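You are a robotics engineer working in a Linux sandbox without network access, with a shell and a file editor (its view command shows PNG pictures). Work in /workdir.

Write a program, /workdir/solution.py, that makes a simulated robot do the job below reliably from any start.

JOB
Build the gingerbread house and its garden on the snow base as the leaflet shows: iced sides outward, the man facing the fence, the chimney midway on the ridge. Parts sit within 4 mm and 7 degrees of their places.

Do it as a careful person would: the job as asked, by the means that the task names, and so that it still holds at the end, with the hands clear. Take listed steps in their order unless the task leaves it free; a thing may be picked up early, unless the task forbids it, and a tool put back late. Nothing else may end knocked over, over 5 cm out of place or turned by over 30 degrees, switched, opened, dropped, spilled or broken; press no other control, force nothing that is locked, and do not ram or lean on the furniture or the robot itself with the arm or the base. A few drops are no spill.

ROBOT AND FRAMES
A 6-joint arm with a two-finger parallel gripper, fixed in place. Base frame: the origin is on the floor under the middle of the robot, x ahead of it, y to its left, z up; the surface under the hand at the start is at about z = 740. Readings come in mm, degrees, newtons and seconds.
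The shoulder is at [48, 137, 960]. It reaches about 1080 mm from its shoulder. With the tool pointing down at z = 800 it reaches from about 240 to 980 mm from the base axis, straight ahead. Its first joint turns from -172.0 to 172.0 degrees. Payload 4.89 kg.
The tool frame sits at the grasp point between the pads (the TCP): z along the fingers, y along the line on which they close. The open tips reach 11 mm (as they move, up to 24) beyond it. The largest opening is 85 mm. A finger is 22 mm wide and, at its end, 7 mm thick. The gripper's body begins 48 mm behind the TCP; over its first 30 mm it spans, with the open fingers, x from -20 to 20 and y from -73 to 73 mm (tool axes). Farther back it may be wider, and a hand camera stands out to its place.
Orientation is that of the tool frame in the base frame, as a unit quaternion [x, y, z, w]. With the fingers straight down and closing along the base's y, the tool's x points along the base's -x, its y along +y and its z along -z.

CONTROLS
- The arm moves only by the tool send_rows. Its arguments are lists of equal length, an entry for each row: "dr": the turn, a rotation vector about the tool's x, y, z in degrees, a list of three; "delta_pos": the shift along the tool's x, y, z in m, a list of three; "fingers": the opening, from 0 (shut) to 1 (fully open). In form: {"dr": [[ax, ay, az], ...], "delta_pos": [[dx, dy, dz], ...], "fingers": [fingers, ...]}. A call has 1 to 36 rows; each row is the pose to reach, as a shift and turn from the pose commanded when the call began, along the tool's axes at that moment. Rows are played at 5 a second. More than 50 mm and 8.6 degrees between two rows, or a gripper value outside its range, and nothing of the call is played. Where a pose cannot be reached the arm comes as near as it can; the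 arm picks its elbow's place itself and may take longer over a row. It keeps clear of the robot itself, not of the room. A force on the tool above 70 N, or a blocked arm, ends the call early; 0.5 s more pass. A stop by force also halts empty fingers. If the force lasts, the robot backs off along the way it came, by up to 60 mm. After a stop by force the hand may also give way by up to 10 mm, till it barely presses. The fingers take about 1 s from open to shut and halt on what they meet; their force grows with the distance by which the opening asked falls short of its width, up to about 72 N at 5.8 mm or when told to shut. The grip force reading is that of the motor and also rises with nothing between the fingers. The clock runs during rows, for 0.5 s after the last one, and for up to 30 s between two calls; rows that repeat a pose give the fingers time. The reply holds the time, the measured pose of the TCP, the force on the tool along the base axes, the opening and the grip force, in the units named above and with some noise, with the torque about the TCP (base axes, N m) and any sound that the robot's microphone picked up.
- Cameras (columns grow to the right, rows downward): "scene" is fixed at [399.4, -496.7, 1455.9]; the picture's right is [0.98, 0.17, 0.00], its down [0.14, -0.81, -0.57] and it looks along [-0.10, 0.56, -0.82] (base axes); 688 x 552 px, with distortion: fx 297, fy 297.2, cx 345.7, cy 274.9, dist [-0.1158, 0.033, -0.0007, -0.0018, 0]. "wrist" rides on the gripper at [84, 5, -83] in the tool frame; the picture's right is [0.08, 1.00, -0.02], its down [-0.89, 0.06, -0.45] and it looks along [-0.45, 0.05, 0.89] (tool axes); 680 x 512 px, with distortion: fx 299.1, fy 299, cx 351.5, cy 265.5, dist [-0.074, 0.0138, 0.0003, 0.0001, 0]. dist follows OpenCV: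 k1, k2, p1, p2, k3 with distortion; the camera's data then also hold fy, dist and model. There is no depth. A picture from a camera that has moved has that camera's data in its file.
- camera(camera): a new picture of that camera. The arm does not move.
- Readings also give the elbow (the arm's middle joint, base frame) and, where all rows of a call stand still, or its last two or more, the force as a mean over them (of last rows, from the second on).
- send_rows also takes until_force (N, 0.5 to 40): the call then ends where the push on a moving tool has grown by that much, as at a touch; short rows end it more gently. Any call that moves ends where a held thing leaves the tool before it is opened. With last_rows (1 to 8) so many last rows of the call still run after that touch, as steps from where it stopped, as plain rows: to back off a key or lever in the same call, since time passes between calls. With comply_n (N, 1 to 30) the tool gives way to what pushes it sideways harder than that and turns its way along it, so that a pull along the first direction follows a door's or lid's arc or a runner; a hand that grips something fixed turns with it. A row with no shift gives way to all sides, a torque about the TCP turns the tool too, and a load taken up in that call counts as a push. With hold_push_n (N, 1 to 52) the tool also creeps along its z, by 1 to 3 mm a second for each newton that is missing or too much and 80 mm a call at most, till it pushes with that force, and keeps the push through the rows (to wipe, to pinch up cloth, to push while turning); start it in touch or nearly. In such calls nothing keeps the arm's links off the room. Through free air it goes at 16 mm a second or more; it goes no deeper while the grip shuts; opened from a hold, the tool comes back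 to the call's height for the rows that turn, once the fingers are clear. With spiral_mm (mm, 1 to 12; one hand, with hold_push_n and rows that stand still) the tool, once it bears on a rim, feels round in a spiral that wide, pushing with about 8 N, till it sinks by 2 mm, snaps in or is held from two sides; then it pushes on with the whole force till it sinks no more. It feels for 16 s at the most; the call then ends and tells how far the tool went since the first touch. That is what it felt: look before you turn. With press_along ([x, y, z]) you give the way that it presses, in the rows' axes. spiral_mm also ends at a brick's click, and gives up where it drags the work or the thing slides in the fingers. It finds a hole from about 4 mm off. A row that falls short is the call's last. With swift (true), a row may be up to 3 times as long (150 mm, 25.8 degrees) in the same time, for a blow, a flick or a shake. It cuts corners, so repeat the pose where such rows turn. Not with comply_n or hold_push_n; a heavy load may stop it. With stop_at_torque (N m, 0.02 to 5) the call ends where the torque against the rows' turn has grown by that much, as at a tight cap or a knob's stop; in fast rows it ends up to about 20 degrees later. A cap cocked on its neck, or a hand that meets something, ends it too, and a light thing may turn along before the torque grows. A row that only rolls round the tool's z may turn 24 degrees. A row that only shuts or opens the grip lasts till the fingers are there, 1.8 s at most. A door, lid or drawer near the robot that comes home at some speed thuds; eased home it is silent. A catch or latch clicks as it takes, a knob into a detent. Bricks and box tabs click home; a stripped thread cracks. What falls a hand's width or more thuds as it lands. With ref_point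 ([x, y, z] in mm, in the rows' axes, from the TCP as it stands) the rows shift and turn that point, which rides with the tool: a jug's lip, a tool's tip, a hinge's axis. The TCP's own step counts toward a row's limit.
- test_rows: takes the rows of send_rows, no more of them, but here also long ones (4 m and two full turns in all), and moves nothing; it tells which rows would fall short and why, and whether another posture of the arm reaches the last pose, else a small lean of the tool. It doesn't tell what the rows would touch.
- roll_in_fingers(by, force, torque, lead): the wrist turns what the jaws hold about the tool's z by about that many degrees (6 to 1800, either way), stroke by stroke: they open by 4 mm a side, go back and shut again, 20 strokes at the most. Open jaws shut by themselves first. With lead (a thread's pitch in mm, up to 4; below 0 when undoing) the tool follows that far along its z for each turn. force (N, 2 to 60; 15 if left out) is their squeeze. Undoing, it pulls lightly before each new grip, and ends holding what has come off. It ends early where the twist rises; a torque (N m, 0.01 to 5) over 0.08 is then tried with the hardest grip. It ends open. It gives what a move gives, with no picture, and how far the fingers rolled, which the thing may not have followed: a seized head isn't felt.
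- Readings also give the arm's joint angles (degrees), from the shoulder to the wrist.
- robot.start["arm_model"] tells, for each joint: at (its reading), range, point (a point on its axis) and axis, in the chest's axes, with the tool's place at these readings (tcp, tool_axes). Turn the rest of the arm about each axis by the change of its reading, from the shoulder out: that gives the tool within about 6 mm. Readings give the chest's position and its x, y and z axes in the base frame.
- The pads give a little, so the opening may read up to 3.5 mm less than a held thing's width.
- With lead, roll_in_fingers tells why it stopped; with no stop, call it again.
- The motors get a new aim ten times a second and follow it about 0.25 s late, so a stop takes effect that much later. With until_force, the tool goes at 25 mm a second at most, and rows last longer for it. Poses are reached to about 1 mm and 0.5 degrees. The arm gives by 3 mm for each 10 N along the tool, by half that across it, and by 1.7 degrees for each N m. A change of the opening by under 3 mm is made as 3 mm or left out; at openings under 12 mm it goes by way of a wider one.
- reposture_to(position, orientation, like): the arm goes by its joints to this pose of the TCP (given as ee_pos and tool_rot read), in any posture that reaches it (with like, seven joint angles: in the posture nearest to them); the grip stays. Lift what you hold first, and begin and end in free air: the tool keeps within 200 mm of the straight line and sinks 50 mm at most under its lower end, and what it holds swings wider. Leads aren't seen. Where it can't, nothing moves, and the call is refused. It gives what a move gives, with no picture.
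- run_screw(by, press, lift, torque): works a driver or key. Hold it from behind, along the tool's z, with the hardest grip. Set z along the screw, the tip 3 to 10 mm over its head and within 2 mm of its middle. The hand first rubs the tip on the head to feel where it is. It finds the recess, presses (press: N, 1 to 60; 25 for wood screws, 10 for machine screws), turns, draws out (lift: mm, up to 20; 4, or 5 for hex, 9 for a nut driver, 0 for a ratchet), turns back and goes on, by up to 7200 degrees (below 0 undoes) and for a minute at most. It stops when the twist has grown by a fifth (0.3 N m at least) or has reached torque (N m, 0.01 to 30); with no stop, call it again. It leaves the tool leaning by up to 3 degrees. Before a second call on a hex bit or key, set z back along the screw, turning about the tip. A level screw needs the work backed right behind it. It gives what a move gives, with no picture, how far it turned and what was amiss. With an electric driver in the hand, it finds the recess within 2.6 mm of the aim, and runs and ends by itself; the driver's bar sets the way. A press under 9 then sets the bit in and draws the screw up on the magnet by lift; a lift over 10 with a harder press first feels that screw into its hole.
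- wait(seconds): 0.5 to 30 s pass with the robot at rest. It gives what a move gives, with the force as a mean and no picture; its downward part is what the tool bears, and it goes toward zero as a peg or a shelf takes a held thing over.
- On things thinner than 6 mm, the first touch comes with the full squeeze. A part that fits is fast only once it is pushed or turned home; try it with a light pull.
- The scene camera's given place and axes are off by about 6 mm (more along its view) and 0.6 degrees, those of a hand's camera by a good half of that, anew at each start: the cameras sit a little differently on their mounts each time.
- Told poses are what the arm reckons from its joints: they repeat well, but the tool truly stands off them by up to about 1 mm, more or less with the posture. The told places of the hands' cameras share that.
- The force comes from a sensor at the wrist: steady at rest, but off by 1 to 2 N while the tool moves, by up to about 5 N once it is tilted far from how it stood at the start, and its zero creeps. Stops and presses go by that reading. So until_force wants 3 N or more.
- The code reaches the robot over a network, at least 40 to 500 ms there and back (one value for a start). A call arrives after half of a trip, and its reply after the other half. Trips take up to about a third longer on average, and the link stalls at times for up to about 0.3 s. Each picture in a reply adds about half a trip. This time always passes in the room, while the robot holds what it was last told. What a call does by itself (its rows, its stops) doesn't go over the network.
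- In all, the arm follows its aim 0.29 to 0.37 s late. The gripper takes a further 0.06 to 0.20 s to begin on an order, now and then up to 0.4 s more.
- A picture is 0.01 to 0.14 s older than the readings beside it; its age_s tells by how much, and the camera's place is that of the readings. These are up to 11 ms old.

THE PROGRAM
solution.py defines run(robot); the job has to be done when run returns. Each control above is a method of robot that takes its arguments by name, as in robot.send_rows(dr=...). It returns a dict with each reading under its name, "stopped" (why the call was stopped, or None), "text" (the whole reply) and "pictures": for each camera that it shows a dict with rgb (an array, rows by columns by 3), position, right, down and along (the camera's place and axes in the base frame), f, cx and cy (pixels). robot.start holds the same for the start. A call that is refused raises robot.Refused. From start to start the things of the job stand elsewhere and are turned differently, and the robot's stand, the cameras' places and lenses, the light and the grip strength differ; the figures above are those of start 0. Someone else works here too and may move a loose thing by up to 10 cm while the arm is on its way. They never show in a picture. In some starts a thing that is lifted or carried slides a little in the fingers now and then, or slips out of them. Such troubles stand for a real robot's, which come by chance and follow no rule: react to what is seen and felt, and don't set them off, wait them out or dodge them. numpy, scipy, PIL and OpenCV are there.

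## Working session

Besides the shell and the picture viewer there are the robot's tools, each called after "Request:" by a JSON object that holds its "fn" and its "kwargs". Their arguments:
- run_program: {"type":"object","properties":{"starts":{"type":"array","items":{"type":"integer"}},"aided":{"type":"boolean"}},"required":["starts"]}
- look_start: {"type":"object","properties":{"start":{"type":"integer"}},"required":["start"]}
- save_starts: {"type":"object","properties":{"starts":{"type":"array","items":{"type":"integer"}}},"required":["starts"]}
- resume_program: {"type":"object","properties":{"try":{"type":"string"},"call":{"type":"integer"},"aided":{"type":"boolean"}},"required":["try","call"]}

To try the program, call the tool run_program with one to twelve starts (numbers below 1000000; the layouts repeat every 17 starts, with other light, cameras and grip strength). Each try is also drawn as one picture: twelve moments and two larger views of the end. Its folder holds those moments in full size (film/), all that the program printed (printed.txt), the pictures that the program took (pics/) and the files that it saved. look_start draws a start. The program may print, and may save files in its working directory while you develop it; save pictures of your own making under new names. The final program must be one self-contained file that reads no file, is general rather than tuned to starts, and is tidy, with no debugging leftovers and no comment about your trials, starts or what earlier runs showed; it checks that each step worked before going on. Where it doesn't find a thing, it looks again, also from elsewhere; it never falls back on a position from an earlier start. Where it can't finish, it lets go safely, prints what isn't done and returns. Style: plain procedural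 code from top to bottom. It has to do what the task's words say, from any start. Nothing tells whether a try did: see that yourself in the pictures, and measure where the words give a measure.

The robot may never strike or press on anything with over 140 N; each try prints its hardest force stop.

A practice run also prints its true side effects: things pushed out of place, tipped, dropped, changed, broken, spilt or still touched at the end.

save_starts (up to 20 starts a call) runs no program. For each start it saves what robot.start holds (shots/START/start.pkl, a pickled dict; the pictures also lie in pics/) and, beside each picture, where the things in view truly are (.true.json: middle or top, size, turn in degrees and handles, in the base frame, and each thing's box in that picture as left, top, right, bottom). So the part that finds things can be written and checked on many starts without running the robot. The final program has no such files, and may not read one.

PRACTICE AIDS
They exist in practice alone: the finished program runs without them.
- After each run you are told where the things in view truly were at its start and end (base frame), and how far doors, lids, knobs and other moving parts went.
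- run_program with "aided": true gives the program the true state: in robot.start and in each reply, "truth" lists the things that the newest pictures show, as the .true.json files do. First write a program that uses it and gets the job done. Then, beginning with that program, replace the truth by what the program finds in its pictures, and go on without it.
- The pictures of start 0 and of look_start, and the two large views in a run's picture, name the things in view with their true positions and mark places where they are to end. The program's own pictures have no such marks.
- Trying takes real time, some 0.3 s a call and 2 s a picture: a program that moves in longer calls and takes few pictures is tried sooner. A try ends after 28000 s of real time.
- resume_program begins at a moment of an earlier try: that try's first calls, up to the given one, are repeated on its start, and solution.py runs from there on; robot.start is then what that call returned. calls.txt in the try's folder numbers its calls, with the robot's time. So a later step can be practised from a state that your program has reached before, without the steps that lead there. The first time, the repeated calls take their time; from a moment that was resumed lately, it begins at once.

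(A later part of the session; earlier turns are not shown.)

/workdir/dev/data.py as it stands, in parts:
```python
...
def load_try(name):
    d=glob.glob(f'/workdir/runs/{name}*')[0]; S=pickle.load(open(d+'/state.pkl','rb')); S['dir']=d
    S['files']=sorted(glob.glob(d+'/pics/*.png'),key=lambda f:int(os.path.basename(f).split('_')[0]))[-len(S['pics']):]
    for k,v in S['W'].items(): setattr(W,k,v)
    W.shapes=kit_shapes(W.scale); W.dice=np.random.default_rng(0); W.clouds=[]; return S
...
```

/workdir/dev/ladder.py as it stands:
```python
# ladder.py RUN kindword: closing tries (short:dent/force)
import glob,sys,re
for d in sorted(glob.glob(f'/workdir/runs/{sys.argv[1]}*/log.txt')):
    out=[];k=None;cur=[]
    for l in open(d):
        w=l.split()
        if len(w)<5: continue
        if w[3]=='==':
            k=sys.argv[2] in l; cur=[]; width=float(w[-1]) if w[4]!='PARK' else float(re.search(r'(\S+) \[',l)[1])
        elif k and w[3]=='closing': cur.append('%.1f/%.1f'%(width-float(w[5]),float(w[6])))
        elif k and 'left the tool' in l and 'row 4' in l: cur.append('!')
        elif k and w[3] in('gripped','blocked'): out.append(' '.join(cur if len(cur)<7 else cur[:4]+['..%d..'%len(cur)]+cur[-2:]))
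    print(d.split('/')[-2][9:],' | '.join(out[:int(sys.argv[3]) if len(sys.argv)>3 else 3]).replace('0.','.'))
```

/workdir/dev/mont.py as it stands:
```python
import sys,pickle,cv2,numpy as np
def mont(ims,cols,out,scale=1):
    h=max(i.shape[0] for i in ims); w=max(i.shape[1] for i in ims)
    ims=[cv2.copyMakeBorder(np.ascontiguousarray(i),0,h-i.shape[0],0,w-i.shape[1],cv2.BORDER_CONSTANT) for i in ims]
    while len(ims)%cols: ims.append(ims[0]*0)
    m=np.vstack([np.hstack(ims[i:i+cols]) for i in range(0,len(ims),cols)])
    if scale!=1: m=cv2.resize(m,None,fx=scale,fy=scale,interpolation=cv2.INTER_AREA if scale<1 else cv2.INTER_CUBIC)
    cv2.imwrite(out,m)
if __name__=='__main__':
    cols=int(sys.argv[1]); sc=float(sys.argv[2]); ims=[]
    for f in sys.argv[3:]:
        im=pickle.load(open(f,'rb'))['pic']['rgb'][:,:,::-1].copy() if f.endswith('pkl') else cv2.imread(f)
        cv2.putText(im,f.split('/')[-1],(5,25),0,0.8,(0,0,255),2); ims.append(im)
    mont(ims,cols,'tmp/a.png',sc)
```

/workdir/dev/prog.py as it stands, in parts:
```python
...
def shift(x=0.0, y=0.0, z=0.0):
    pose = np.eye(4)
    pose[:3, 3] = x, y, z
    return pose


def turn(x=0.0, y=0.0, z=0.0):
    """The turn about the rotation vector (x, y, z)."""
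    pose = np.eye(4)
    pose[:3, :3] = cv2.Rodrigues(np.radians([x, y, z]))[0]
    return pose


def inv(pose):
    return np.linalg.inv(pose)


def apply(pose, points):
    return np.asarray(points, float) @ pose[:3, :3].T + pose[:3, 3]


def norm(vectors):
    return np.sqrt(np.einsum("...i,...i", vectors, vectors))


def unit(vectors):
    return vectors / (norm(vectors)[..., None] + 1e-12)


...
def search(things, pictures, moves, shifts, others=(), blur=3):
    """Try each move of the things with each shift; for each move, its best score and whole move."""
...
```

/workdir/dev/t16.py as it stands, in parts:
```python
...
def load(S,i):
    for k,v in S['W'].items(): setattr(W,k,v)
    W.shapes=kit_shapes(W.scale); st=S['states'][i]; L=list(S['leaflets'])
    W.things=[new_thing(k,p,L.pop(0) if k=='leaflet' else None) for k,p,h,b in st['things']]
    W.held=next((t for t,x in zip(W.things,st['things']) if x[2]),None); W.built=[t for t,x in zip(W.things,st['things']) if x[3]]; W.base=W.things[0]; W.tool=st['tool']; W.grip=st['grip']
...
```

View /workdir/runs/037_start247/film.png

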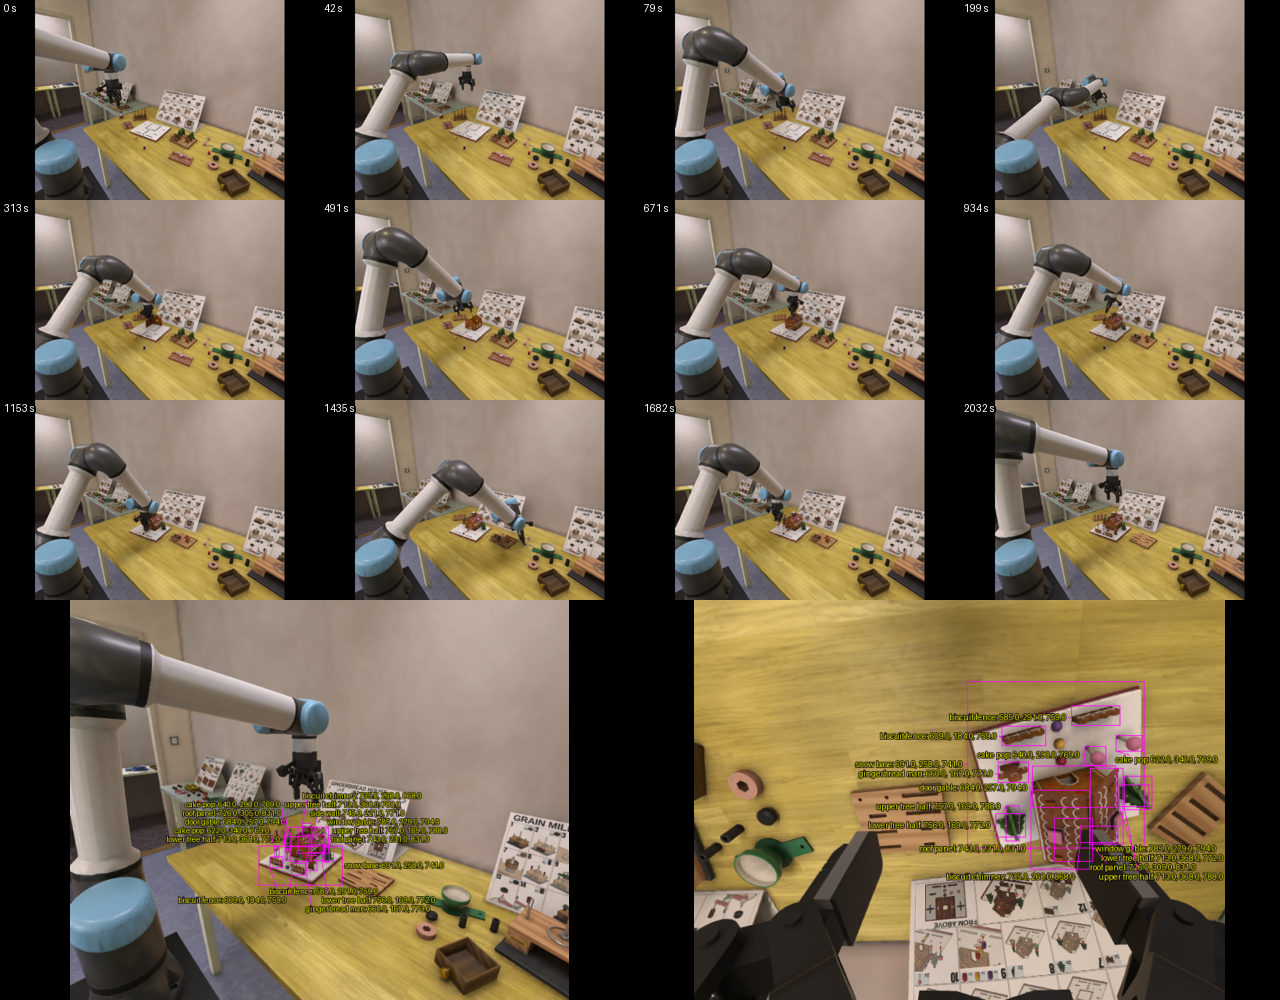

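```bash
cd /workdir && ls runs/037_start247/pics | tail -6 && python3 - <<'E'
import pickle
S=pickle.load(open('runs/037_start247/state.pkl','rb')) if 0 else None
E
cat dev/data.py | head -40; grep -n "def leaflet_steps" -A32 dev/p*.py | cut -d- -f3- | cut -c1-170
```

```text
957_wrist.json
957_wrist.png
983_wrist.json
983_wrist.png
988_wrist.json
988_wrist.png
import pickle,glob,numpy as np,cv2,sys
sys.path.insert(0,'/workdir'); sys.path.insert(0,'/workdir/dev')
from mont import mont
def surveys(sel=None,name='s*[yo]'):
    for f in sorted(glob.glob(f'/workdir/runs/*/{name}.pkl')):
        n=int(f.split('start')[1].split('/')[0])
        if sel and n not in sel: continue
        yield n,pickle.load(open(f,'rb'))
from prog import *
def pics_of(d,tag=None):
    return [as_picture(v['pic'],new_thing('hand',v['tool'],hand_shape(85)[:-1])) for v in d['views'] if tag in (None,v['tag'])]
def overlay(p,things,others=(),zoom=1,crop=None,col=(0,255,0)):
    im=cv2.resize(np.clip(p.rgb,0,255).astype(np.uint8)[:,:,::-1],None,fx=zoom,fy=zoom,interpolation=cv2.INTER_CUBIC)
    P,A,w=visible_edges(p,things,others); uv=(project(p,P)+.5)*zoom-.5
    for (u,v),ww in zip(uv,w): cv2.circle(im,(int(round(u)),int(round(v))),0 if zoom<2 else 1,col if ww>.26 else (255,200,0),-1)
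    if crop:
        c=(uv.min(0)+uv.max(0))/2 if len(uv) else np.array([340,256])*zoom
        im=cv2.getRectSubPix(im,(crop,crop),(float(int(c[0])+.5),float(int(c[1])+.5)))
    return im
NAMES={'snow base':'base','roof panel':'roof','lower tree half':'lower tree','upper tree half':'upper tree','biscuit fence':'fence','cake pop':'pop','gingerbread man':'man'}
def true_things(truth,table,s):
    out=[]
    for t in truth:
        k=NAMES.get(t['name'],t['name'])
        if k not in W.shapes: continue
        if k=='pop':
            pose=shift(*t['centre'])@turn(z=t['yaw'])@turn(x=t['tilt'])@shift(z=-33*s)
        else: pose=shift(*t['centre'][:2],table+(0 if k in('base','roof') else 4*s))@turn(z=t['yaw'])
        out.append(new_thing(k,pose))
    return out
CAL=pickle.load(open('/workdir/tmp/cal.pkl','rb'))
def setup(n):
    b,s,me=CAL[n]; W.mount_error=me; W.scale=s; W.table=b[2,3]; W.shapes=kit_shapes(s); W.base=new_thing('base',b)
def world(n):
    setup(n); T,W.clutter=pickle.load(open(f'/workdir/tmp/world{n}.pkl','rb')); W.things=[new_thing(*t) for t in T]; W.base=W.things[0]; W.held=None
np.set_printoptions(precision=2,suppress=True,linewidth=200)
import json,os
def load_try(name):
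    d=glob.glob(f'/workdir/runs/{name}*')[0]; S=pickle.load(open(d+'/state.pkl','rb')); S['dir']=d
    S['files']=sorted(glob.glob(d+'/pics/*.png'),key=lambda f:int(os.path.basename(f).split('_')[0]))[-len(S['pics']):]
dev/p8_plan.py:235:def leaflet_steps():
    """The parts in the leaflet's order, each with its place in the base's own frame."""
    def at(x, y, yaw=0, z=0.0):
        return shift(x * W.scale, y * W.scale, (BASE_FLOOR + z) * W.scale) @ turn(z=yaw)

    roof_x, roof_z = on_slope(42.5, 0)
    return [("window gable", at(0, HOUSE_Y + 55, 180)),
            *[("side wall", at(51.5 * side, HOUSE_Y, 90 * side)) for side in (-1, 1)],
            ("door gable", at(0, HOUSE_Y - 55)),
            *[("roof", at(roof_x * side, HOUSE_Y, 90 * side, roof_z) @ turn(x=SLOPE)) for side in (-1, 1)],
            ("chimney", at(0, HOUSE_Y, 0, APEX + 7 / cosd(SLOPE) - 11.4)),
            *[("lower tree", at(108 * side, HOUSE_Y)) for side in (-1, 1)],
            *[("upper tree", at(108 * side, HOUSE_Y, 90, 17.5)) for side in (-1, 1)],
            *[(colour + " gumdrop", at(*hole)) for colour, hole in GUMDROP_HOLES.items()],
            *[("pop", at(*hole)) for hole in POP_HOLES],
            ("man", at(88, -52)),
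            *[("fence", at(58 * side, -102)) for side in (-1, 1)]]

dev/prog.py:1631:def leaflet_steps():
    """The parts in the leaflet's order, each with its place in the base's own frame."""
    def at(x, y, yaw=0, z=0.0):
        return shift(x * W.scale, y * W.scale, (BASE_FLOOR + z) * W.scale) @ turn(z=yaw)

    roof_x, roof_z = on_slope(42.5, 0)
    return [("window gable", at(0, HOUSE_Y + 55, 180)),
            *[("side wall", at(51.5 * side, HOUSE_Y, 90 * side)) for side in (-1, 1)],
            ("door gable", at(0, HOUSE_Y - 55)),
            *[("roof", at(roof_x * side, HOUSE_Y, 90 * side, roof_z) @ turn(x=SLOPE)) for side in (-1, 1)],
            ("chimney", at(0, HOUSE_Y, 0, APEX + 7 / cosd(SLOPE) - 11.4)),
            *[("lower tree", at(108 * side, HOUSE_Y)) for side in (-1, 1)],
            *[("upper tree", at(108 * side, HOUSE_Y, 90, 17.5)) for side in (-1, 1)],
            *[(colour + " gumdrop", at(*hole)) for colour, hole in GUMDROP_HOLES.items()],
            *[("pop", at(*hole)) for hole in POP_HOLES],
            ("man", at(88, -52)),
            *[("fence", at(58 * side, -102)) for side in (-1, 1)]]


# ---------------------------------------------------------------- finding things again

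CLEARLY_SEEN, BARELY_SEEN = 0.25, 0.16


def carry(things, move):
    for thing in things:
        thing.pose = move @ thing.pose


def check_place(group, pictures, radius, yaws=(0,), spread=ON_TABLE, least=CLEARLY_SEEN, pivot=None):
    """Fit things anew near where they are thought to be. True if they are seen there."""
    score, move = best_fit(group, pictures, radius, yaws, spread, pivot)
    note("check", group[0].kind, score, six(inv(group[0].pose) @ move @ group[0].pose))  # DEV
```

```bash
cd /workdir/dev && cat > judge.py <<'E'
# judge.py RUN : end state of aided tries from the truth in the last pictures (base frame / scale)
import sys
from data import *
def end_truth(S):
    out=[]
    base=None
    for p in S['pics'][-5:][::-1]:
        for t in p['truth'] or []:
            if not any(o['name']==t['name'] and norm(np.array(o['centre'])-t['centre'])<8 for o in out): out.append(t)
    return out
rows={}
for d in sorted(sum((glob.glob(f'/workdir/runs/{a}*') for a in sys.argv[1].split(',')),[])):
    n=os.path.basename(d); S=load_try(n); s=S['W']['scale']; T=end_truth(S)
    b=[t for t in T if t['name']=='snow base']
    if not b: print(n,'no base'); continue
    b=b[0]; s=max(b['size'])/288 if 'size' in b else s
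    B=shift(*b['centre'])@turn(z=b['yaw'])
    for t in T:
        if t is b: continue
        l=apply(inv(B),t['centre'])/s
        if max(abs(l[:2]))>150: continue
        side='' if abs(l[0])<10 or t['name'].startswith('ging') else ('+' if l[0]>0 else '-') if 'pop' not in t['name'] else ('a' if l[0]>-73 else 'b')
        rows.setdefault(t['name']+side,[]).append((n[-3:],l,(t['yaw']-b['yaw']+45)%360-45,t['tilt'],s))
worst={}
for k,v in sorted(rows.items()):
    L=np.array([x[1] for x in v]); med=np.median(L,axis=0)
    if len(sys.argv)>2: print(k,len(v),med.round(1),'sd',L.std(0).round(1),'yaw',sorted(set(int(round(x[2])) for x in v)) if 'pop' not in k and 'gum' not in k else '','tilt',sorted(set(int(round(x[3])) for x in v)))
    for x in v: worst.setdefault(x[0],[]).append((norm(x[1]-med)*x[4],abs(x[3]-(40 if 'roof' in k else 0)),k))
for n,v in sorted(worst.items()):
    a=max(v); b=max(v,key=lambda x:x[1]); print(n,len(v),'worst mm %.1f %s; tilt %.1f %s'%(a[0],a[2],b[1],b[2]))
E
OMP_NUM_THREADS=1 python3 judge.py 037 1; python3 - <<'E'
from data import *
S=load_try('037_start248'); print(S['pics'][-1]['truth'][-2:])
E
```

```text
biscuit fence+ 8 [  57.3 -102.2   18.8] sd [0.7 0.6 0.3] yaw [0, 179, 180, 181] tilt [0]
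biscuit fence- 8 [ -58.5 -102.    18.8] sd [0.5 0.5 0.3] yaw [179, 180] tilt [0]
cake popa 8 [-46.6 -48.3  30.2] sd [1.2 1.6 0.4] yaw  tilt [0, 5, 6, 7]
cake popb 8 [-100.3  -51.6   30.2] sd [0.9 1.  0.4] yaw  tilt [0, 6]
door gable 8 [-0.3 -6.9 56.3] sd [0.3 0.3 0.4] yaw [0, 1] tilt [0]
gingerbread man 8 [ 87.2 -52.3  34. ] sd [0.3 0.4 0.3] yaw [-1, 0] tilt [0]
lower tree half+ 8 [107.9  47.6  33. ] sd [0.5 0.3 0.3] yaw [0, 180] tilt [0]
lower tree half- 8 [-107.8   48.5   33. ] sd [0.6 0.6 0.3] yaw [0, 180] tilt [0]
roof panel+ 8 [40.  48.  95.5] sd [0.3 0.5 0.5] yaw [90, 91] tilt [40]
roof panel- 8 [-40.3  48.   95.5] sd [0.4 0.9 0.5] yaw [270, 271] tilt [40]
side wall+ 8 [51.3 48.  31.9] sd [0.6 0.4 0.3] yaw [89, 90, 91] tilt [0]
side wall- 8 [-52.1  48.5  31.9] sd [0.5 0.6 0.3] yaw [269, 270] tilt [0]
upper tree half+ 8 [107.9  48.3  50. ] sd [0.6 0.7 0.4] yaw [90, 270] tilt [0]
upper tree half- 8 [-108.2   48.8   50. ] sd [0.7 0.6 0.4] yaw [90, 270] tilt [0]
window gable 8 [ -0.1 103.1  56.3] sd [0.5 0.5 0.4] yaw [180, 181] tilt [0]
247 15 worst mm 3.0 cake popa; tilt 6.0 cake popa
248 15 worst mm 2.6 cake popb; tilt 6.0 cake popb
249 15 worst mm 3.6 cake popa; tilt 7.0 cake popa
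250 15 worst mm 1.8 cake popa; tilt 5.0 cake popa
251 15 worst mm 0.9 biscuit fence+; tilt 0.0 biscuit fence+
252 15 worst mm 2.6 cake popa; tilt 7.0 cake popa
253 15 worst mm 1.2 side wall-; tilt 0.0 biscuit fence+
254 15 worst mm 1.6 biscuit fence+; tilt 0.0 biscuit fence+
[{'name': 'cake pop', 'centre': [507.0, 438.0, 773.0], 'size': [21.0, 21.0, 63.0], 'yaw': 8.0, 'tilt': 6, 'foot_top_z': [740.0, 805.0]}, {'name': 'gingerbread man', 'centre': [449.0, 268.0, 776.0], 'size': [46.0, 7.0, 70.0], 'yaw': -109.0, 'tilt': 0, 'foot_top_z': [741.0, 811.0]}]
```

```bash
cd /workdir && for d in runs/037*; do echo "# $d"; grep -E " (lean|UPRIGHT|placed pop|== pop|== PARK)" $d/log.txt | cut -d' ' -f1,4- | cut -c1-110; done
```

```text
# runs/037_start247
c696 == pop 7.85 [3.5 0.0 51.5] [15.8 -14.9 -137.8] [57.2 -22.8 14.0] 20.67
c747 placed pop 0.70 2.60 9.19 T[2.3 -2.1 -1.4]/7 (0.70 0.57)
c747 lean 0.70 [4.4 -3.5] T[2.3 -2.1 -1.4]/7
c747 UPRIGHT [28.1 11.0 -19.8]
c760 lean 0.78 [2.7 4.2] T[1.2 1.9 -1.4]/7
c760 UPRIGHT [0.0 0.0 29.5]
c772 lean 0.79 [3.9 -1.7] T[1.3 -1.1 -1.4]/6
c772 == PARK pop None 6.26 20.67 [-1.0 -0.0 0.1] [-6.2 -2.2 -19.5] [3.1 5.7 118.5]
c795 == pop 7.96 [-0.0 0.0 48.1] [7.7 35.8 103.1] [-36.6 -28.2 147.7] 20.67
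c837 placed pop 0.72 2.20 4.26 T[-2.1 -0.0 -1.2]/5 (0.72 0.60)
c837 lean 0.72 [0.0 -3.7] T[-2.1 -0.0 -1.2]/5
c837 UPRIGHT [0.0 0.0 18.9]
c850 lean 0.80 [0.2 0.7] T[0.8 0.9 -1.2]/-0
c1007 placed pop 0.65 3.05 6.71 T[2.9 -1.4 -1.7]/6 (0.65 0.54)
c1007 lean 0.75 [4.8 -1.8] T[2.9 -1.4 -1.7]/6
c1007 placed pop 0.70 1.53 1.93 T[-0.7 0.3 -1.7]/-0 (0.70 0.58)
c1007 lean 0.86 [0.2 -0.2] T[-0.7 0.3 -1.7]/-0
# runs/037_start248
c854 == pop 7.43 [3.4 0.0 48.1] [-51.1 6.9 5.6] [8.6 -29.0 72.8] 20.79
c895 placed pop 0.72 1.33 3.45 T[-0.4 1.3 -0.1]/-0 (0.72 0.64)
c895 lean 0.75 [0.5 -0.7] T[-0.4 1.3 -0.1]/-0
c895 == pop 8.10 [0.1 0.0 48.1] [-12.3 -17.8 -54.5] [-46.5 -43.5 147.1] 20.79
c933 placed pop 0.71 3.19 1.02 T[-0.5 0.0 -0.4]/6 (0.71 0.59)
c933 lean 0.72 [-0.9 2.6] T[-0.5 0.0 -0.4]/6
c1098 placed pop 0.64 1.59 0.87 T[0.1 2.2 -0.1]/-0 (0.64 0.53)
c1098 lean 0.74 [-0.4 -0.7] T[0.1 2.2 -0.1]/-0
c1098 placed pop 0.60 2.16 6.83 T[-0.6 -1.7 -0.1]/6 (0.60 0.46)
c1098 lean 0.75 [-2.6 3.4] T[-0.6 -1.7 -0.1]/6
c1098 UPRIGHT [0.0 0.0 -5.4]
c1111 lean 0.69 [3.7 1.4] T[1.0 1.1 -0.1]/6
c1111 UPRIGHT [0.0 0.0 100.8]
c1123 lean 0.73 [-2.4 2.4] T[-0.6 -1.7 -0.1]/6
c1123 UPRIGHT [0.0 0.0 -13.9]
# runs/037_start249
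c604 == pop 7.25 [0.1 0.0 48.5] [-0.2 -36.5 -89.7] [44.6 5.4 -5.4] 22.65
c649 placed pop 0.74 2.19 7.09 T[1.6 -2.2 0.2]/5 (0.74 0.62)
c649 lean 0.75 [4.2 -2.0] T[1.6 -2.2 0.2]/5
c649 == pop 7.35 [-0.1 0.0 48.5] [22.6 -29.5 -130.2] [42.9 14.8 -15.4] 22.65
c691 placed pop 0.71 3.11 3.78 T[-3.5 1.2 0.6]/5 (0.71 0.61)
c691 lean 0.65 [4.1 2.2] T[-3.5 1.2 0.6]/5
c691 UPRIGHT [0.0 0.0 85.2]
c704 lean 0.75 [-4.0 2.7] T[0.4 -1.9 0.6]/7
c704 UPRIGHT [0.0 0.0 -31.4]
c716 lean 0.70 [3.8 4.2] T[-3.4 -0.2 0.6]/7
c716 UPRIGHT [0.0 0.0 66.4]
c893 placed pop 0.51 4.17 6.22 T[2.4 -2.6 -0.1]/6 (0.51 0.43)
c893 lean 0.69 [5.1 -3.2] T[2.4 -2.6 -0.1]/6
c893 UPRIGHT [27.3 13.0 -23.6]
c906 lean 0.75 [3.7 4.6] T[4.1 1.0 -0.1]/7
c906 UPRIGHT [0.0 0.0 40.2]
c918 lean 0.60 [5.5 -3.4] T[2.4 -2.6 -0.1]/7
c918 UPRIGHT [27.2 13.3 -24.1]
c930 placed pop 0.66 0.86 0.50 T[-0.8 0.6 -0.1]/-0 (0.66 0.56)
c930 lean 0.72 [0.2 -0.6] T[-0.8 0.6 -0.1]/-0
# runs/037_start250
c699 == pop 7.48 [3.3 0.0 48.2] [-20.1 -48.5 -63.9] [29.3 6.3 -11.1] 20.99
c742 placed pop 0.70 1.59 2.12 T[0.3 0.0 0.1]/2 (0.70 0.59)
c742 lean 0.75 [-1.7 0.5] T[0.3 0.0 0.1]/2
c742 == pop 7.77 [3.5 0.0 51.6] [-19.3 -9.8 -25.9] [59.7 7.4 -4.3] 20.99
c784 placed pop 0.81 3.18 9.27 T[1.5 -3.6 -0.1]/7 (0.81 0.67)
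c784 lean 0.72 [3.9 -4.9] T[1.5 -3.6 -0.1]/7
c784 UPRIGHT [0.0 0.0 149.8]
c797 lean 0.75 [4.0 3.3] T[2.8 1.2 -0.1]/7
c797 UPRIGHT [0.0 0.0 58.8]
c809 lean 0.77 [-0.3 -1.1] T[-0.9 -1.0 -0.1]/-0
c970 placed pop 0.62 2.59 4.16 T[1.3 -1.3 -0.8]/5 (0.62 0.52)
c970 lean 0.75 [-3.5 1.8] T[1.3 -1.3 -0.8]/5
c970 placed pop 0.69 1.22 0.50 T[-0.2 -0.9 -0.7]/-0 (0.69 0.59)
c970 lean 0.77 [0.1 -0.5] T[-0.2 -0.9 -0.7]/-0
# runs/037_start251
c723 == pop 11.24 [-3.5 0.0 51.6] [21.4 -2.5 6.3] [45.7 -44.3 -145.8] 20.88
c765 placed pop 0.60 1.18 1.79 T[0.3 0.4 -0.4]/0 (0.60 0.51)
c765 lean 0.76 [-0.1 -0.3] T[0.3 0.4 -0.4]/0
c765 == pop 10.94 [-3.5 0.0 51.6] [21.5 -0.4 1.0] [-39.9 -49.3 -42.2] 20.88
c809 placed pop 0.65 0.88 0.56 T[-0.6 0.7 -0.3]/0 (0.65 0.52)
c809 lean 0.79 [-0.3 -0.6] T[-0.6 0.7 -0.3]/0
c972 placed pop 0.61 1.00 2.94 T[0.0 1.1 -0.3]/0 (0.61 0.51)
c972 lean 0.75 [-0.3 -0.4] T[0.0 1.1 -0.3]/0
c972 placed pop 0.66 0.71 1.62 T[-0.8 0.6 -0.3]/0 (0.66 0.56)
c972 lean 0.80 [-0.5 -0.5] T[-0.8 0.6 -0.3]/0
# runs/037_start252
c628 == pop 7.93 [-0.0 0.0 48.0] [-26.0 26.6 42.6] [33.4 -32.1 38.9] 20.29
c673 placed pop 0.80 4.16 3.57 T[2.0 -0.2 -0.9]/7 (0.80 0.67)
c673 lean 0.79 [-3.7 3.5] T[2.0 -0.2 -0.9]/7
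c673 == pop 7.94 [0.0 0.0 48.0] [9.2 35.5 105.5] [-31.9 -33.6 138.3] 20.29
c713 placed pop 0.56 0.86 0.85 T[0.1 0.1 -1.0]/-0 (0.56 0.47)
c713 lean 0.58 [-0.3 0.4] T[0.1 0.1 -1.0]/-0
c874 placed pop 0.57 3.05 6.68 T[2.6 -0.8 -1.1]/7 (0.57 0.47)
c874 lean 0.70 [-3.3 4.0] T[2.6 -0.8 -1.1]/7
c874 placed pop 0.63 1.46 0.79 T[0.6 -0.1 -1.1]/-0 (0.63 0.53)
c874 lean 0.75 [-0.1 0.1] T[0.6 -0.1 -1.1]/-0
# runs/037_start253
c760 == pop 7.10 [-0.2 0.0 48.6] [-36.5 2.1 2.8] [44.1 9.8 -10.0] 23.20
c801 placed pop 0.74 1.13 1.62 T[0.2 -0.6 -0.1]/-0 (0.74 0.63)
c801 lean 0.75 [-0.1 -0.4] T[0.2 -0.6 -0.1]/-0
c801 == pop 7.23 [-3.3 0.0 51.7] [-20.1 -8.0 -20.9] [59.8 7.0 -4.1] 23.20
c839 placed pop 0.74 1.35 1.30 T[1.1 0.2 -0.3]/-0 (0.74 0.62)
c839 lean 0.70 [-0.3 -0.8] T[1.1 0.2 -0.3]/-0
c1024 placed pop 0.65 0.76 1.15 T[0.3 -0.4 -0.4]/-0 (0.65 0.54)
c1024 lean 0.75 [-0.1 0.2] T[0.3 -0.4 -0.4]/-0
c1024 placed pop 0.69 0.87 0.22 T[0.6 -0.6 -0.3]/-0 (0.69 0.58)
c1024 lean 0.78 [-0.2 -0.2] T[0.6 -0.6 -0.3]/-0
# runs/037_start254
c723 == pop 7.55 [3.1 0.0 48.4] [36.7 39.0 139.8] [29.9 2.7 -4.6] 22.55
c764 placed pop 0.69 2.03 0.81 T[-0.8 0.2 -0.6]/2 (0.69 0.60)
c764 lean 0.82 [1.9 -0.4] T[-0.8 0.2 -0.6]/2
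c764 == pop 7.68 [0.1 0.0 48.4] [-28.3 24.0 37.1] [-2.3 -45.0 93.3] 22.55
c804 placed pop 0.68 1.48 0.56 T[-0.2 -0.4 -1.6]/0 (0.68 0.58)
c804 lean 0.59 [0.1 -0.9] T[-0.2 -0.4 -1.6]/0
c1015 placed pop 0.66 1.16 1.29 T[2.0 0.1 -1.3]/0 (0.66 0.55)
c1015 lean 0.76 [-0.9 0.1] T[2.0 0.1 -1.3]/0
c1015 placed pop 0.71 1.51 1.18 T[0.3 -0.8 -1.3]/0 (0.71 0.59)
c1015 lean 0.82 [-0.7 -0.4] T[0.3 -0.8 -1.3]/0
```

```bash
cd /workdir/dev; python3 ladder.py 037 pop 2>&1 | cut -c1-200 | head -30; grep -n '"pop"' p2_shapes.py p8_plan.py | cut -c1-220; sed -n 95,180p p1_motion.py
```

```text
247 1.2/.0 1.2/.5 .8/.4 .8/.7 | .8/1.2 | .8/.1 .8/.9 .8/1.0
248 -.0/.8 .4/1.1 | .4/1.1
249 .6/.6 .6/.4 .6/.4 1.4/.8 | .1/.5 1.1/.9 1.1/1.0
250 .5/.2 .5/.4 .9/.9 | .1/.3 .9/.6 .9/.8
251 .5/.3 .9/1.2 | .9/.8 .9/.4 .5/.1 1.3/1.2
252 .8/.3 .8/.1 .8/.4 1.1/.9 | .3/.1 1.1/1.1
253 .4/.5 .7/1.0 | .4/1.2
254 .2/.7 .7/1.5 | .2/1.0 .7/1.6
p2_shapes.py:242:        "pop": [lathe(arc(11, 0, POP_STICK, -90, 90, 23), "pink", scale),
p8_plan.py:249:            *[("pop", at(*hole)) for hole in POP_HOLES],
    spin = atand(local[1, 0], local[1, 1])
    return np.array([swing, local[0, 3], local[2, 3], pitch, roll, spin])


def arm_pose(coords):
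    swing, radius, height, pitch, roll, spin = coords
    place = shift(radius, WRIST_SIDE + HAND_LENGTH * sind(roll), height)
    return (shift(SHOULDER[0]) @ turn(z=swing) @ place
            @ turn(y=-pitch) @ turn(x=roll) @ turn(z=-spin) @ DOWN)


def forearm_end(coords):
    """Where the forearm ends, outward and upward from the shoulder."""
    _, radius, height, pitch, roll, _ = coords
    length = HAND_LENGTH * cosd(roll)
    return np.array([radius - length * sind(pitch) - WRIST_LINK * cosd(pitch),
                     height - SHOULDER[2] + length * cosd(pitch) - WRIST_LINK * sind(pitch)])


def reachable(pose):
    coords = arm_coords(pose)
    return (FOLD < norm(forearm_end(coords)) <= STRETCH
            and abs(coords[4]) < 72 and abs(coords[5]) < SPIN_RANGE)


def within_reach(coords):
    """The same arm coordinates, drawn in or pushed out as far as the arm's length needs."""
    out, up = forearm_end(coords)
    least, most = (np.sqrt(max(span ** 2 - up ** 2, 0.0)) for span in (FOLD + 1, STRETCH - 0.1))
    return np.add(coords, [0, np.clip(out, max(least, 100), most) - out, 0, 0, 0, 0])


def bearing(point):
    return atand(point[1] - SHOULDER[1], point[0] - SHOULDER[0])


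# ---------------------------------------------------------------- moving

def take_reading(reply):
    W.tool = shift(*reply["ee_pos"])
    W.tool[:3, :3] = Rotation.from_quat(reply["tool_rot"]).as_matrix()
    W.width, W.squeeze = reply["grip_width"], reply["finger_force"]
    W.force = np.array(reply.get("mean force", reply["wrist_force"]))


def line(start, end, step=40.0, angle_step=7.0):
    """Poses along the straight way between two poses, without the first."""
    distance, angle = gap(start, end)
    count = max(1, int(np.ceil(max(distance / step, angle / angle_step))))
    move, spin = end[:3, 3] - start[:3, 3], rotvec(inv(start) @ end)
    return [shift(*move * part) @ start @ turn(*spin * part)
            for part in np.arange(1, count + 1) / count]


def track_aim(aim):
    """Keep W.aim, the pose that the robot was last told, in line with the readings since its last stop.

    A single reading stands up to a millimetre off that pose; many of them tell it better.
    """
    if not W.track or gap(aim, W.track[-1][0])[0] > 3:
        W.track = W.track[-11:] + [(aim, W.tool)]
    star = 110 * np.r_[np.eye(3), -np.eye(3)]
    aimed, read = (np.concatenate([apply(pose, star) for pose in poses]) for poses in zip(*W.track))
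    fix = shift(*read.mean(axis=0))
    fix[:3, :3] = Rotation.align_vectors(read - read.mean(axis=0), aimed - aimed.mean(axis=0))[0].as_matrix()
    fix = fix @ shift(*-aimed.mean(axis=0))
    W.aim, W.track = fix @ aim, [(fix @ pose, reading) for pose, reading in W.track]


def follow(poses, **options):
    """Play poses as rows. False if a force or the arm's limits ended the move early."""
    for first in range(0, len(poses), 36):
        some = poses[first:first + 36]
        rows = [inv(W.aim) @ pose for pose in some]
        reply = W.robot.send_rows(dr=[rotvec(row).tolist() for row in rows],
                                  delta_pos=[(row[:3, 3] / 1000).tolist() for row in rows],
                                  fingers=[float(W.opening) / OPEN] * len(rows), **options)
        take_reading(reply)
        distance, angle = gap(W.tool, some[-1])
        fell_short = (distance > 2 or angle > 0.8) and norm(W.force) < 6
        if reply["stopped"] or "hold_push_n" in options or fell_short:
            W.track = []
        track_aim(some[-1])
        if reply["stopped"] or distance > 8 or angle > 1.5:
            return False
    return True
```

```bash
cd /workdir/dev && sed -n 238,246p p2_shapes.py; grep -n "def set_fingers" -A12 p*.py | grep -v prog | cut -d- -f3-; grep -n "def glide" -A8 p[0-9]*.py | cut -d- -f3-; cat > t51.py <<'E'
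# pop lean at first placement in terms of the closing line
import sys,re
from data import *
for d in sorted(sum((glob.glob(f'/workdir/runs/{a}*') for a in sys.argv[1].split(',')),[])):
    n=os.path.basename(d); S=load_try(n); st=S['states']
    for i,x in enumerate(st):
        if ' == pop' in x['text']:
            j=i+1; left=None; rg=None
            while j<len(st) and ' lean ' not in st[j]['text'] and ' == ' not in st[j]['text']:
                if ' left ' in st[j]['text']: left=st[j]
                if ' regrip ' in st[j]['text']: rg=st[j]
                j+=1
            if j>=len(st) or ' lean ' not in st[j]['text']: continue
            lean=np.array(re.search(r'\[([^\]]*)\]',st[j]['text']).group(1).split(),float)
            y=unit(left['tool'][:2,1]); xx=np.array([y[1],-y[0]]); z=left['tool'][:2,2]
            if xx@z<0: xx=-xx
            print(n[-3:],'lean along/across %.1f %.1f'%(lean@y,lean@xx),'ytilt %.0f ztilt %.0f'%(np.degrees(np.arcsin(left['tool'][2,1])),np.degrees(np.arccos(-left['tool'][2,2]))),left['text'].split('left')[1],'|',rg['text'].split('regrip')[1])
E
OMP_NUM_THREADS=1 python3 t51.py 037
```

```text
                 slab(box(22, 22, 0, -4.7), 7, 21.4, "pink"),
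                 slab(box(138, 3, 0, -37), 7, 8.5, "white")],
        "chimney": [*flat(mirrored((0, 11.4), (13.6, 0), (15.7, 0), (15.7, 38)), 24, "brown"),
                    slab(box(33.2, 25.8), 38, 41.2, "white")],
        "pop": [lathe(arc(11, 0, POP_STICK, -90, 90, 23), "pink", scale),
                lathe([(0, 0), *arc(1, 2, 1, -90, 0, 4), (3, POP_STICK - 11)], "white", scale)],
        **{colour + " gumdrop": [lathe([(0, 0), *arc(1, 7, 1, -90, 0, 10), *arc(8, 0, 16, 0, 90, 12)],
                                       colour, scale)] for colour in GUMDROP_HOLES},
    }
p6_travel.py:100:def set_fingers(opening):
    opening = float(np.clip(opening, 0, OPEN))
    if abs(opening - W.opening) > 0.5:
        W.opening = opening
        follow([W.aim] * 3)


# ---------------------------------------------------------------- looking

def hand_at(pose):
    return new_thing("hand", pose, hand_shape(round(W.width))[:-1])



p6_travel.py:96:def glide(target, step=15.0, **options):
    return follow(line(W.aim, target, step), **options)


def set_fingers(opening):
    opening = float(np.clip(opening, 0, OPEN))
    if abs(opening - W.opening) > 0.5:
        W.opening = opening
        follow([W.aim] * 3)
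247 lean along/across -3.3 4.5 ytilt 0 ztilt 61  [0.1 0.1 -1.0 0.0 0.1 -0.3] [-2.5 3.4 1.0] |  0.78 [0.3 -0.1 0.6 1.0 0.7 0.0] T[-0.8 0.1 -0.7]/-1
247 lean along/across 1.1 3.5 ytilt 0 ztilt 44  [0.1 0.7 -0.4 0.3 0.0 0.2] [-1.8 -1.2 3.2] |  0.78 [1.3 -0.0 2.0 0.7 -0.4 -0.1] T[0.3 0.2 -0.9]/0
248 lean along/across -0.3 0.8 ytilt 1 ztilt 29  [-0.6 -0.2 -0.4 -0.1 0.1 0.3] [-1.0 0.9 1.8] |  0.89 [0.0 0.2 0.2 -0.8 -1.1 -1.8] T[-0.7 1.0 -0.7]/-0
248 lean along/across -0.4 -2.7 ytilt 0 ztilt 60  [-0.1 0.1 -0.8 0.2 0.1 0.3] [-2.4 0.6 0.2] |  0.67 [0.3 0.2 0.4 -1.9 0.2 -0.7] T[0.3 0.3 0.5]/-0
249 lean along/across -3.5 3.1 ytilt 0 ztilt 44  [-0.1 -0.0 -0.4 -0.2 -0.0 0.2] [-2.0 0.4 4.6] |  0.90 [0.1 0.1 0.6 -0.3 -0.8 -1.1] T[0.2 -0.7 0.1]/0
249 lean along/across -0.9 4.6 ytilt 0 ztilt 45  [-0.1 0.2 -0.7 -0.0 0.1 -0.1] [-2.4 1.0 5.5] |  0.87 [-0.1 -0.1 1.0 1.2 -0.3 0.3] T[-0.1 0.2 0.7]/0
250 lean along/across 0.8 -1.6 ytilt 0 ztilt 30  [-0.5 0.0 -0.5 0.1 0.2 0.0] [1.6 1.2 4.2] |  0.73 [1.4 0.2 2.9 -0.5 -0.7 -2.4] T[0.1 -0.1 0.0]/-0
250 lean along/across -5.6 2.9 ytilt 0 ztilt 59  [-0.2 -0.2 -0.2 -0.2 -0.2 -0.2] [3.0 1.8 6.4] |  0.71 [-0.4 0.3 1.1 -1.6 -1.4 -1.5] T[-1.1 0.2 -0.4]/-1
251 lean along/across 0.3 0.0 ytilt 1 ztilt 60  [0.5 0.4 -1.0 -0.0 -0.1 -0.0] [-1.5 -0.5 4.6] |  0.88 [0.7 -0.0 0.9 0.6 -0.1 0.9] T[0.4 -0.1 0.7]/0
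251 lean along/across 0.4 0.6 ytilt 0 ztilt 60  [-0.2 -0.2 -0.8 -0.2 0.1 0.2] [-1.2 -0.4 3.0] |  0.89 [-0.4 -0.1 0.5 0.9 0.2 0.1] T[0.3 -0.3 0.9]/-1
252 lean along/across 1.9 -4.7 ytilt 0 ztilt 45  [0.5 0.2 -0.6 -0.1 0.1 -0.1] [-0.6 -0.4 0.7] |  0.89 [-0.1 0.1 0.4 -0.3 -0.7 -0.4] T[0.6 0.7 -0.8]/-1
252 lean along/across -0.3 -0.4 ytilt -0 ztilt 45  [-0.1 0.0 -1.0 0.1 0.1 0.2] [-1.5 -0.7 -1.6] |  0.71 [0.2 0.2 1.1 -1.2 0.1 -1.1] T[0.3 0.1 -0.5]/1
253 lean along/across -0.3 -0.3 ytilt 0 ztilt 45  [0.0 -0.1 -0.3 0.1 0.0 -0.1] [1.9 -0.7 3.4] |  0.85 [1.8 -0.3 2.3 2.1 -0.1 1.3] T[0.9 -0.6 0.6]/0
253 lean along/across -0.5 -0.7 ytilt -0 ztilt 60  [-0.2 -0.2 -0.9 -0.1 0.2 -0.0] [2.5 0.9 3.2] |  0.74 [0.2 -0.4 1.2 1.9 -0.1 1.3] T[0.8 -0.3 0.5]/-0
254 lean along/across 0.2 1.9 ytilt -1 ztilt 31  [0.0 -0.1 -0.5 0.1 0.2 0.2] [0.4 0.2 1.2] |  0.85 [0.3 -0.0 0.3 -0.6 0.5 0.4] T[-0.6 0.3 -0.7]/0
254 lean along/across 0.1 0.9 ytilt -1 ztilt 44  [-0.4 -0.3 -0.4 -0.3 -0.0 -0.1] [0.6 2.0 0.0] |  0.70 [-0.0 0.1 0.5 -0.9 -0.8 -0.2] T[0.0 -0.3 -0.8]/-1
```

```bash
cd /workdir/dev && cat x19.py | head -40; sed -n 1,125p p8_plan.py
```

```text
_R = np.random.default_rng(5); _slot_in, _let_go = slot_in, let_go
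def slot_in(place, depth):
    e = _R.uniform(-1, 1, 2) * (1.8, 1.4); d = _R.uniform(4, 10) * (_R.uniform() < 0.2)
    note("INJ", e, d); W.grip = inv(place) @ over(place, -d)
    return _slot_in(place @ shift(*e), depth)
def let_go():
    if W.held.kind == 'pop':
        a = _R.uniform(0, 360); glide(shift(3 * cosd(a), 3 * sind(a)) @ W.aim, 1)
    _let_go()
def redo(step):
    if step not in W.built: return do_step(step)
    kind, on_base = W.steps[step]; part = W.built.pop(step)
    plan = plan_move([part], [W.base.pose @ on_base]); as_held = inv(W.base.pose) @ plan.end
    note("==", kind, plan.cost, apply(plan.grip, [0, 0, 24.5]) / W.scale)
    pick(plan); set_in(W.base, W.base.pose @ as_held); W.built[step] = part
    inspect([step], [take_picture()] + view_faces(part.pose, middle_of(part), 220, 0.3)); return step in W.built
def build():
    global _R; _R = np.random.default_rng(int(abs(W.base.pose[0, 3]) * 100))
    for step, n in ((0, 2), (1, 4), (7, 3), (14, 1), (15, 1), (17, 5), (16, 5)):
        for _ in range(n):
            if W.calls > 1400 or not persist(redo, step): break


# ---------------------------------------------------------------- grips

# How much wider than a part the fingers open at the least.
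SLACK = 8.0

# Where a flat part can be pinched by its edges: x, z, the slant of the closing line, and the width.
PEGS = [(on_slope(52.5, 8)[0] * side, on_slope(52.5, 8)[1], SLOPE * side, 13.4) for side in (-1, 1)]
PINCHES = {"window gable": [(-33, 55, 0, 44), (33, 55, 0, 44), *PEGS],
           "door gable": [(-33.75, 32, 0, 42.5), (33.75, 32, 0, 42.5), *PEGS],
           "side wall": [(x, 35, 90, 70) for x in (-30, 0, 30)],
           "fence": [(0, 29, 0, 64)],
           "man": [(0, 45.5, 0, 48.4), (0, 64, 0, 20)],
           "lower tree": [(0, 57.5, 0, 32.6), (0, 40, 0, 45)],
           "upper tree": [(0, 40, 0, 32), (0, 22.3, 0, 45)]}


def edge_grips(kind):
    """Grips for a flat part that lies on a face: the fingertips stop short of that face."""
    part = new_thing(kind, np.eye(4))
    for (x, z, slant, width), face, lean in product(PINCHES.get(kind, []), (90, 270), (30, 45, 60, 90, 120, 135)):
        frame = shift(x * W.scale, 0, z * W.scale) @ turn(y=slant) @ turn(z=face)
        corner = shift(part.shape[0].bounds[0, 2] + 1.5) @ turn(y=lean)
        tips, width = frame @ corner @ shift(11 * np.sign(90 - lean)) @ DOWN, width * W.scale
        hand = apply(tips @ shift(z=-tip_reach(width)), hand_points(round(min(OPEN, width + SLACK)))[0])
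        if distance_to(part, hand).min() > 1.5:
            yield 8 + norm(frame[:3, 3] - part.middle) / width + 2 * (lean == 30), tips, width


def face_grips(kind, spin):
    """Grips on the two faces of a part or of its knob, cap or ball; a wide, centred hold costs least."""
    handle = new_thing(kind, np.eye(4), [W.shapes[kind][kind in ("roof", "chimney")]])
    frame = shift(*handle.middle) @ turn(z=spin)
    half = abs(apply(inv(frame), edge_points(handle.shape))).max(axis=0)
    face = disc_of_shifts(norm(half), max(1.0, half.max() / 20), np.eye(3)[::2])
    face = face[distance_to(handle, apply(frame, face + (0, half[1] - 0.5, 0))) < 0.1]
    tips = disc_of_shifts(norm(half) + 8, 2.5 + half.max() / 14, np.eye(3)[::2])
    if is_round(kind):
        face = face[abs(face[:, 0]) < 0.1][3:-3]
    body = apply(inv(frame), edge_points(W.shapes[kind]))
    body = body[abs(body[:, 1]) > half[1] + 1.5]
    for lean, tip in product([*range(-90, 91, 15), *range(120, 241, 30)], tips):
        fingers = shift(*tip) @ turn(y=lean) @ DOWN
        across, _, along = ((face - tip) @ fingers[:3, :3]).T
        touched = (abs(across) < 9.5) & (along < -1) & (along > -37)
        if touched.sum() < min(3, len(face)) or along[abs(across) < 20].min() < -45:
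            continue
        beside = (body - tip) @ fingers[:3, :3]
        if ((abs(beside[:, 0]) < 13 + 9 * (beside[:, 2] < -36)) & (beside[:, 2] < 2)).any():
            continue
        patch = np.c_[across, along][touched]
        spread = norm(patch - patch.mean(axis=0)).mean() + (3 if is_round(kind) else 0.5)
        lever = half[0] + abs(face[touched, 0].mean())
        cost = 0.5 * lever / spread + (patch[:, 0].mean() / 6) ** 2 + 8 / (1 - patch[:, 1].mean())
        yield cost + abs(lean) / 40, frame @ fingers, 2 * half[1]


@lru_cache(maxsize=None)
def grips_for(kind, scale):
    """Ways to hold a part, the firmest first: a cost, the tool's pose on the part, and the width.

    A roof is gripped across only: squeezed lengthwise, its holes would miss the pegs.
    A fence is best gripped by its ends, as it turns easily between pads on its faces.
    """
    grips = list(edge_grips(kind))
    for spin, extra in {"fence": ((90, 0), (0, 4)), "chimney": ((0, 0), (90, 1))}.get(kind, [(0, 0)]):
        grips += [(cost + extra, tips, width) for cost, tips, width in face_grips(kind, spin)]
    found = []
    for (cost, tips, width), side in product(grips, (0, 180)):
        tool = tips @ turn(z=side) @ shift(z=-tip_reach(width))
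        foot_hidden = is_round(kind) and tool[2, 0] > 0.4
        found.append((cost + 3 * foot_hidden, tool, width))
    return sorted(found, key=lambda grip: grip[0])


# ---------------------------------------------------------------- planning a move

def way_out(kind, pose):
    """The direction in which a part comes out of its place."""
    return pose[:3, 2] if kind == "roof" else np.array([0.0, 0.0, 1.0])


def twins(kind, pose):
    """The poses in which a part looks as in this one; a lying round part keeps its y axis level."""
    if is_round(kind) and abs(pose[2, 2]) > 0.9:
        return [pose @ turn(z=angle) for angle in range(0, 360, 15)]
    if is_round(kind):
        pose = pose @ turn(z=atand(pose[2, 1], pose[2, 0]))
    return [pose] if kind in (*ICED_ON_ONE_SIDE, "roof") else [pose, pose @ turn(z=180)]


def stances(kind, poses):
    """Poses at which a part may be taken or left, with costs. Far off, it may rock in its slot."""
    found = [(0.0, twin) for pose in poses for twin in twins(kind, pose)]
    for _, pose in list(found):
        outward = pose[:2, 3] - SHOULDER[:2]
        if kind in FLAT and pose[2, 2] > 0.99 and norm(outward) > 870:
            found.append((2.0, pose @ turn(x=3 * np.sign(outward @ pose[:2, 1]))))
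    return found


def pose_cost(tool, width, way, things, limit=np.inf):
    """How awkward it is to grip or let go at a pose and to move the part that way."""
    if tool[2, 2] > -0.3:
        return np.inf
    coords = arm_coords(tool)
    cost = (3 * (1 + tool[2, 2]) + max(0, abs(coords[5]) - 150) / 15
            + max(0, norm(forearm_end(coords)) - 780) / 15)
    room = ROOMY
    for pose in (tool, tool @ shift(z=-45), shift(*35 * way) @ tool,
                 tool @ shift(z=-20), shift(*15 * way) @ tool):
        if cost + max(0, 7 / room - 0.7) >= limit or not reachable(pose):
            return np.inf
        room = min(room, clearance(pose, min(OPEN, width + SLACK), things))
        if room < 1:
            return np.inf
    return cost + max(0, 7 / room - 0.7)


def best_stance(kind, choices, grip, width, things, limit=np.inf):
    """The cheapest of some stances for a grip, and its cost, if that is under the limit."""
    best = None
    for extra, pose in choices:
        cost = extra + pose_cost(pose @ grip, width, way_out(kind, pose), things, limit - extra)
```

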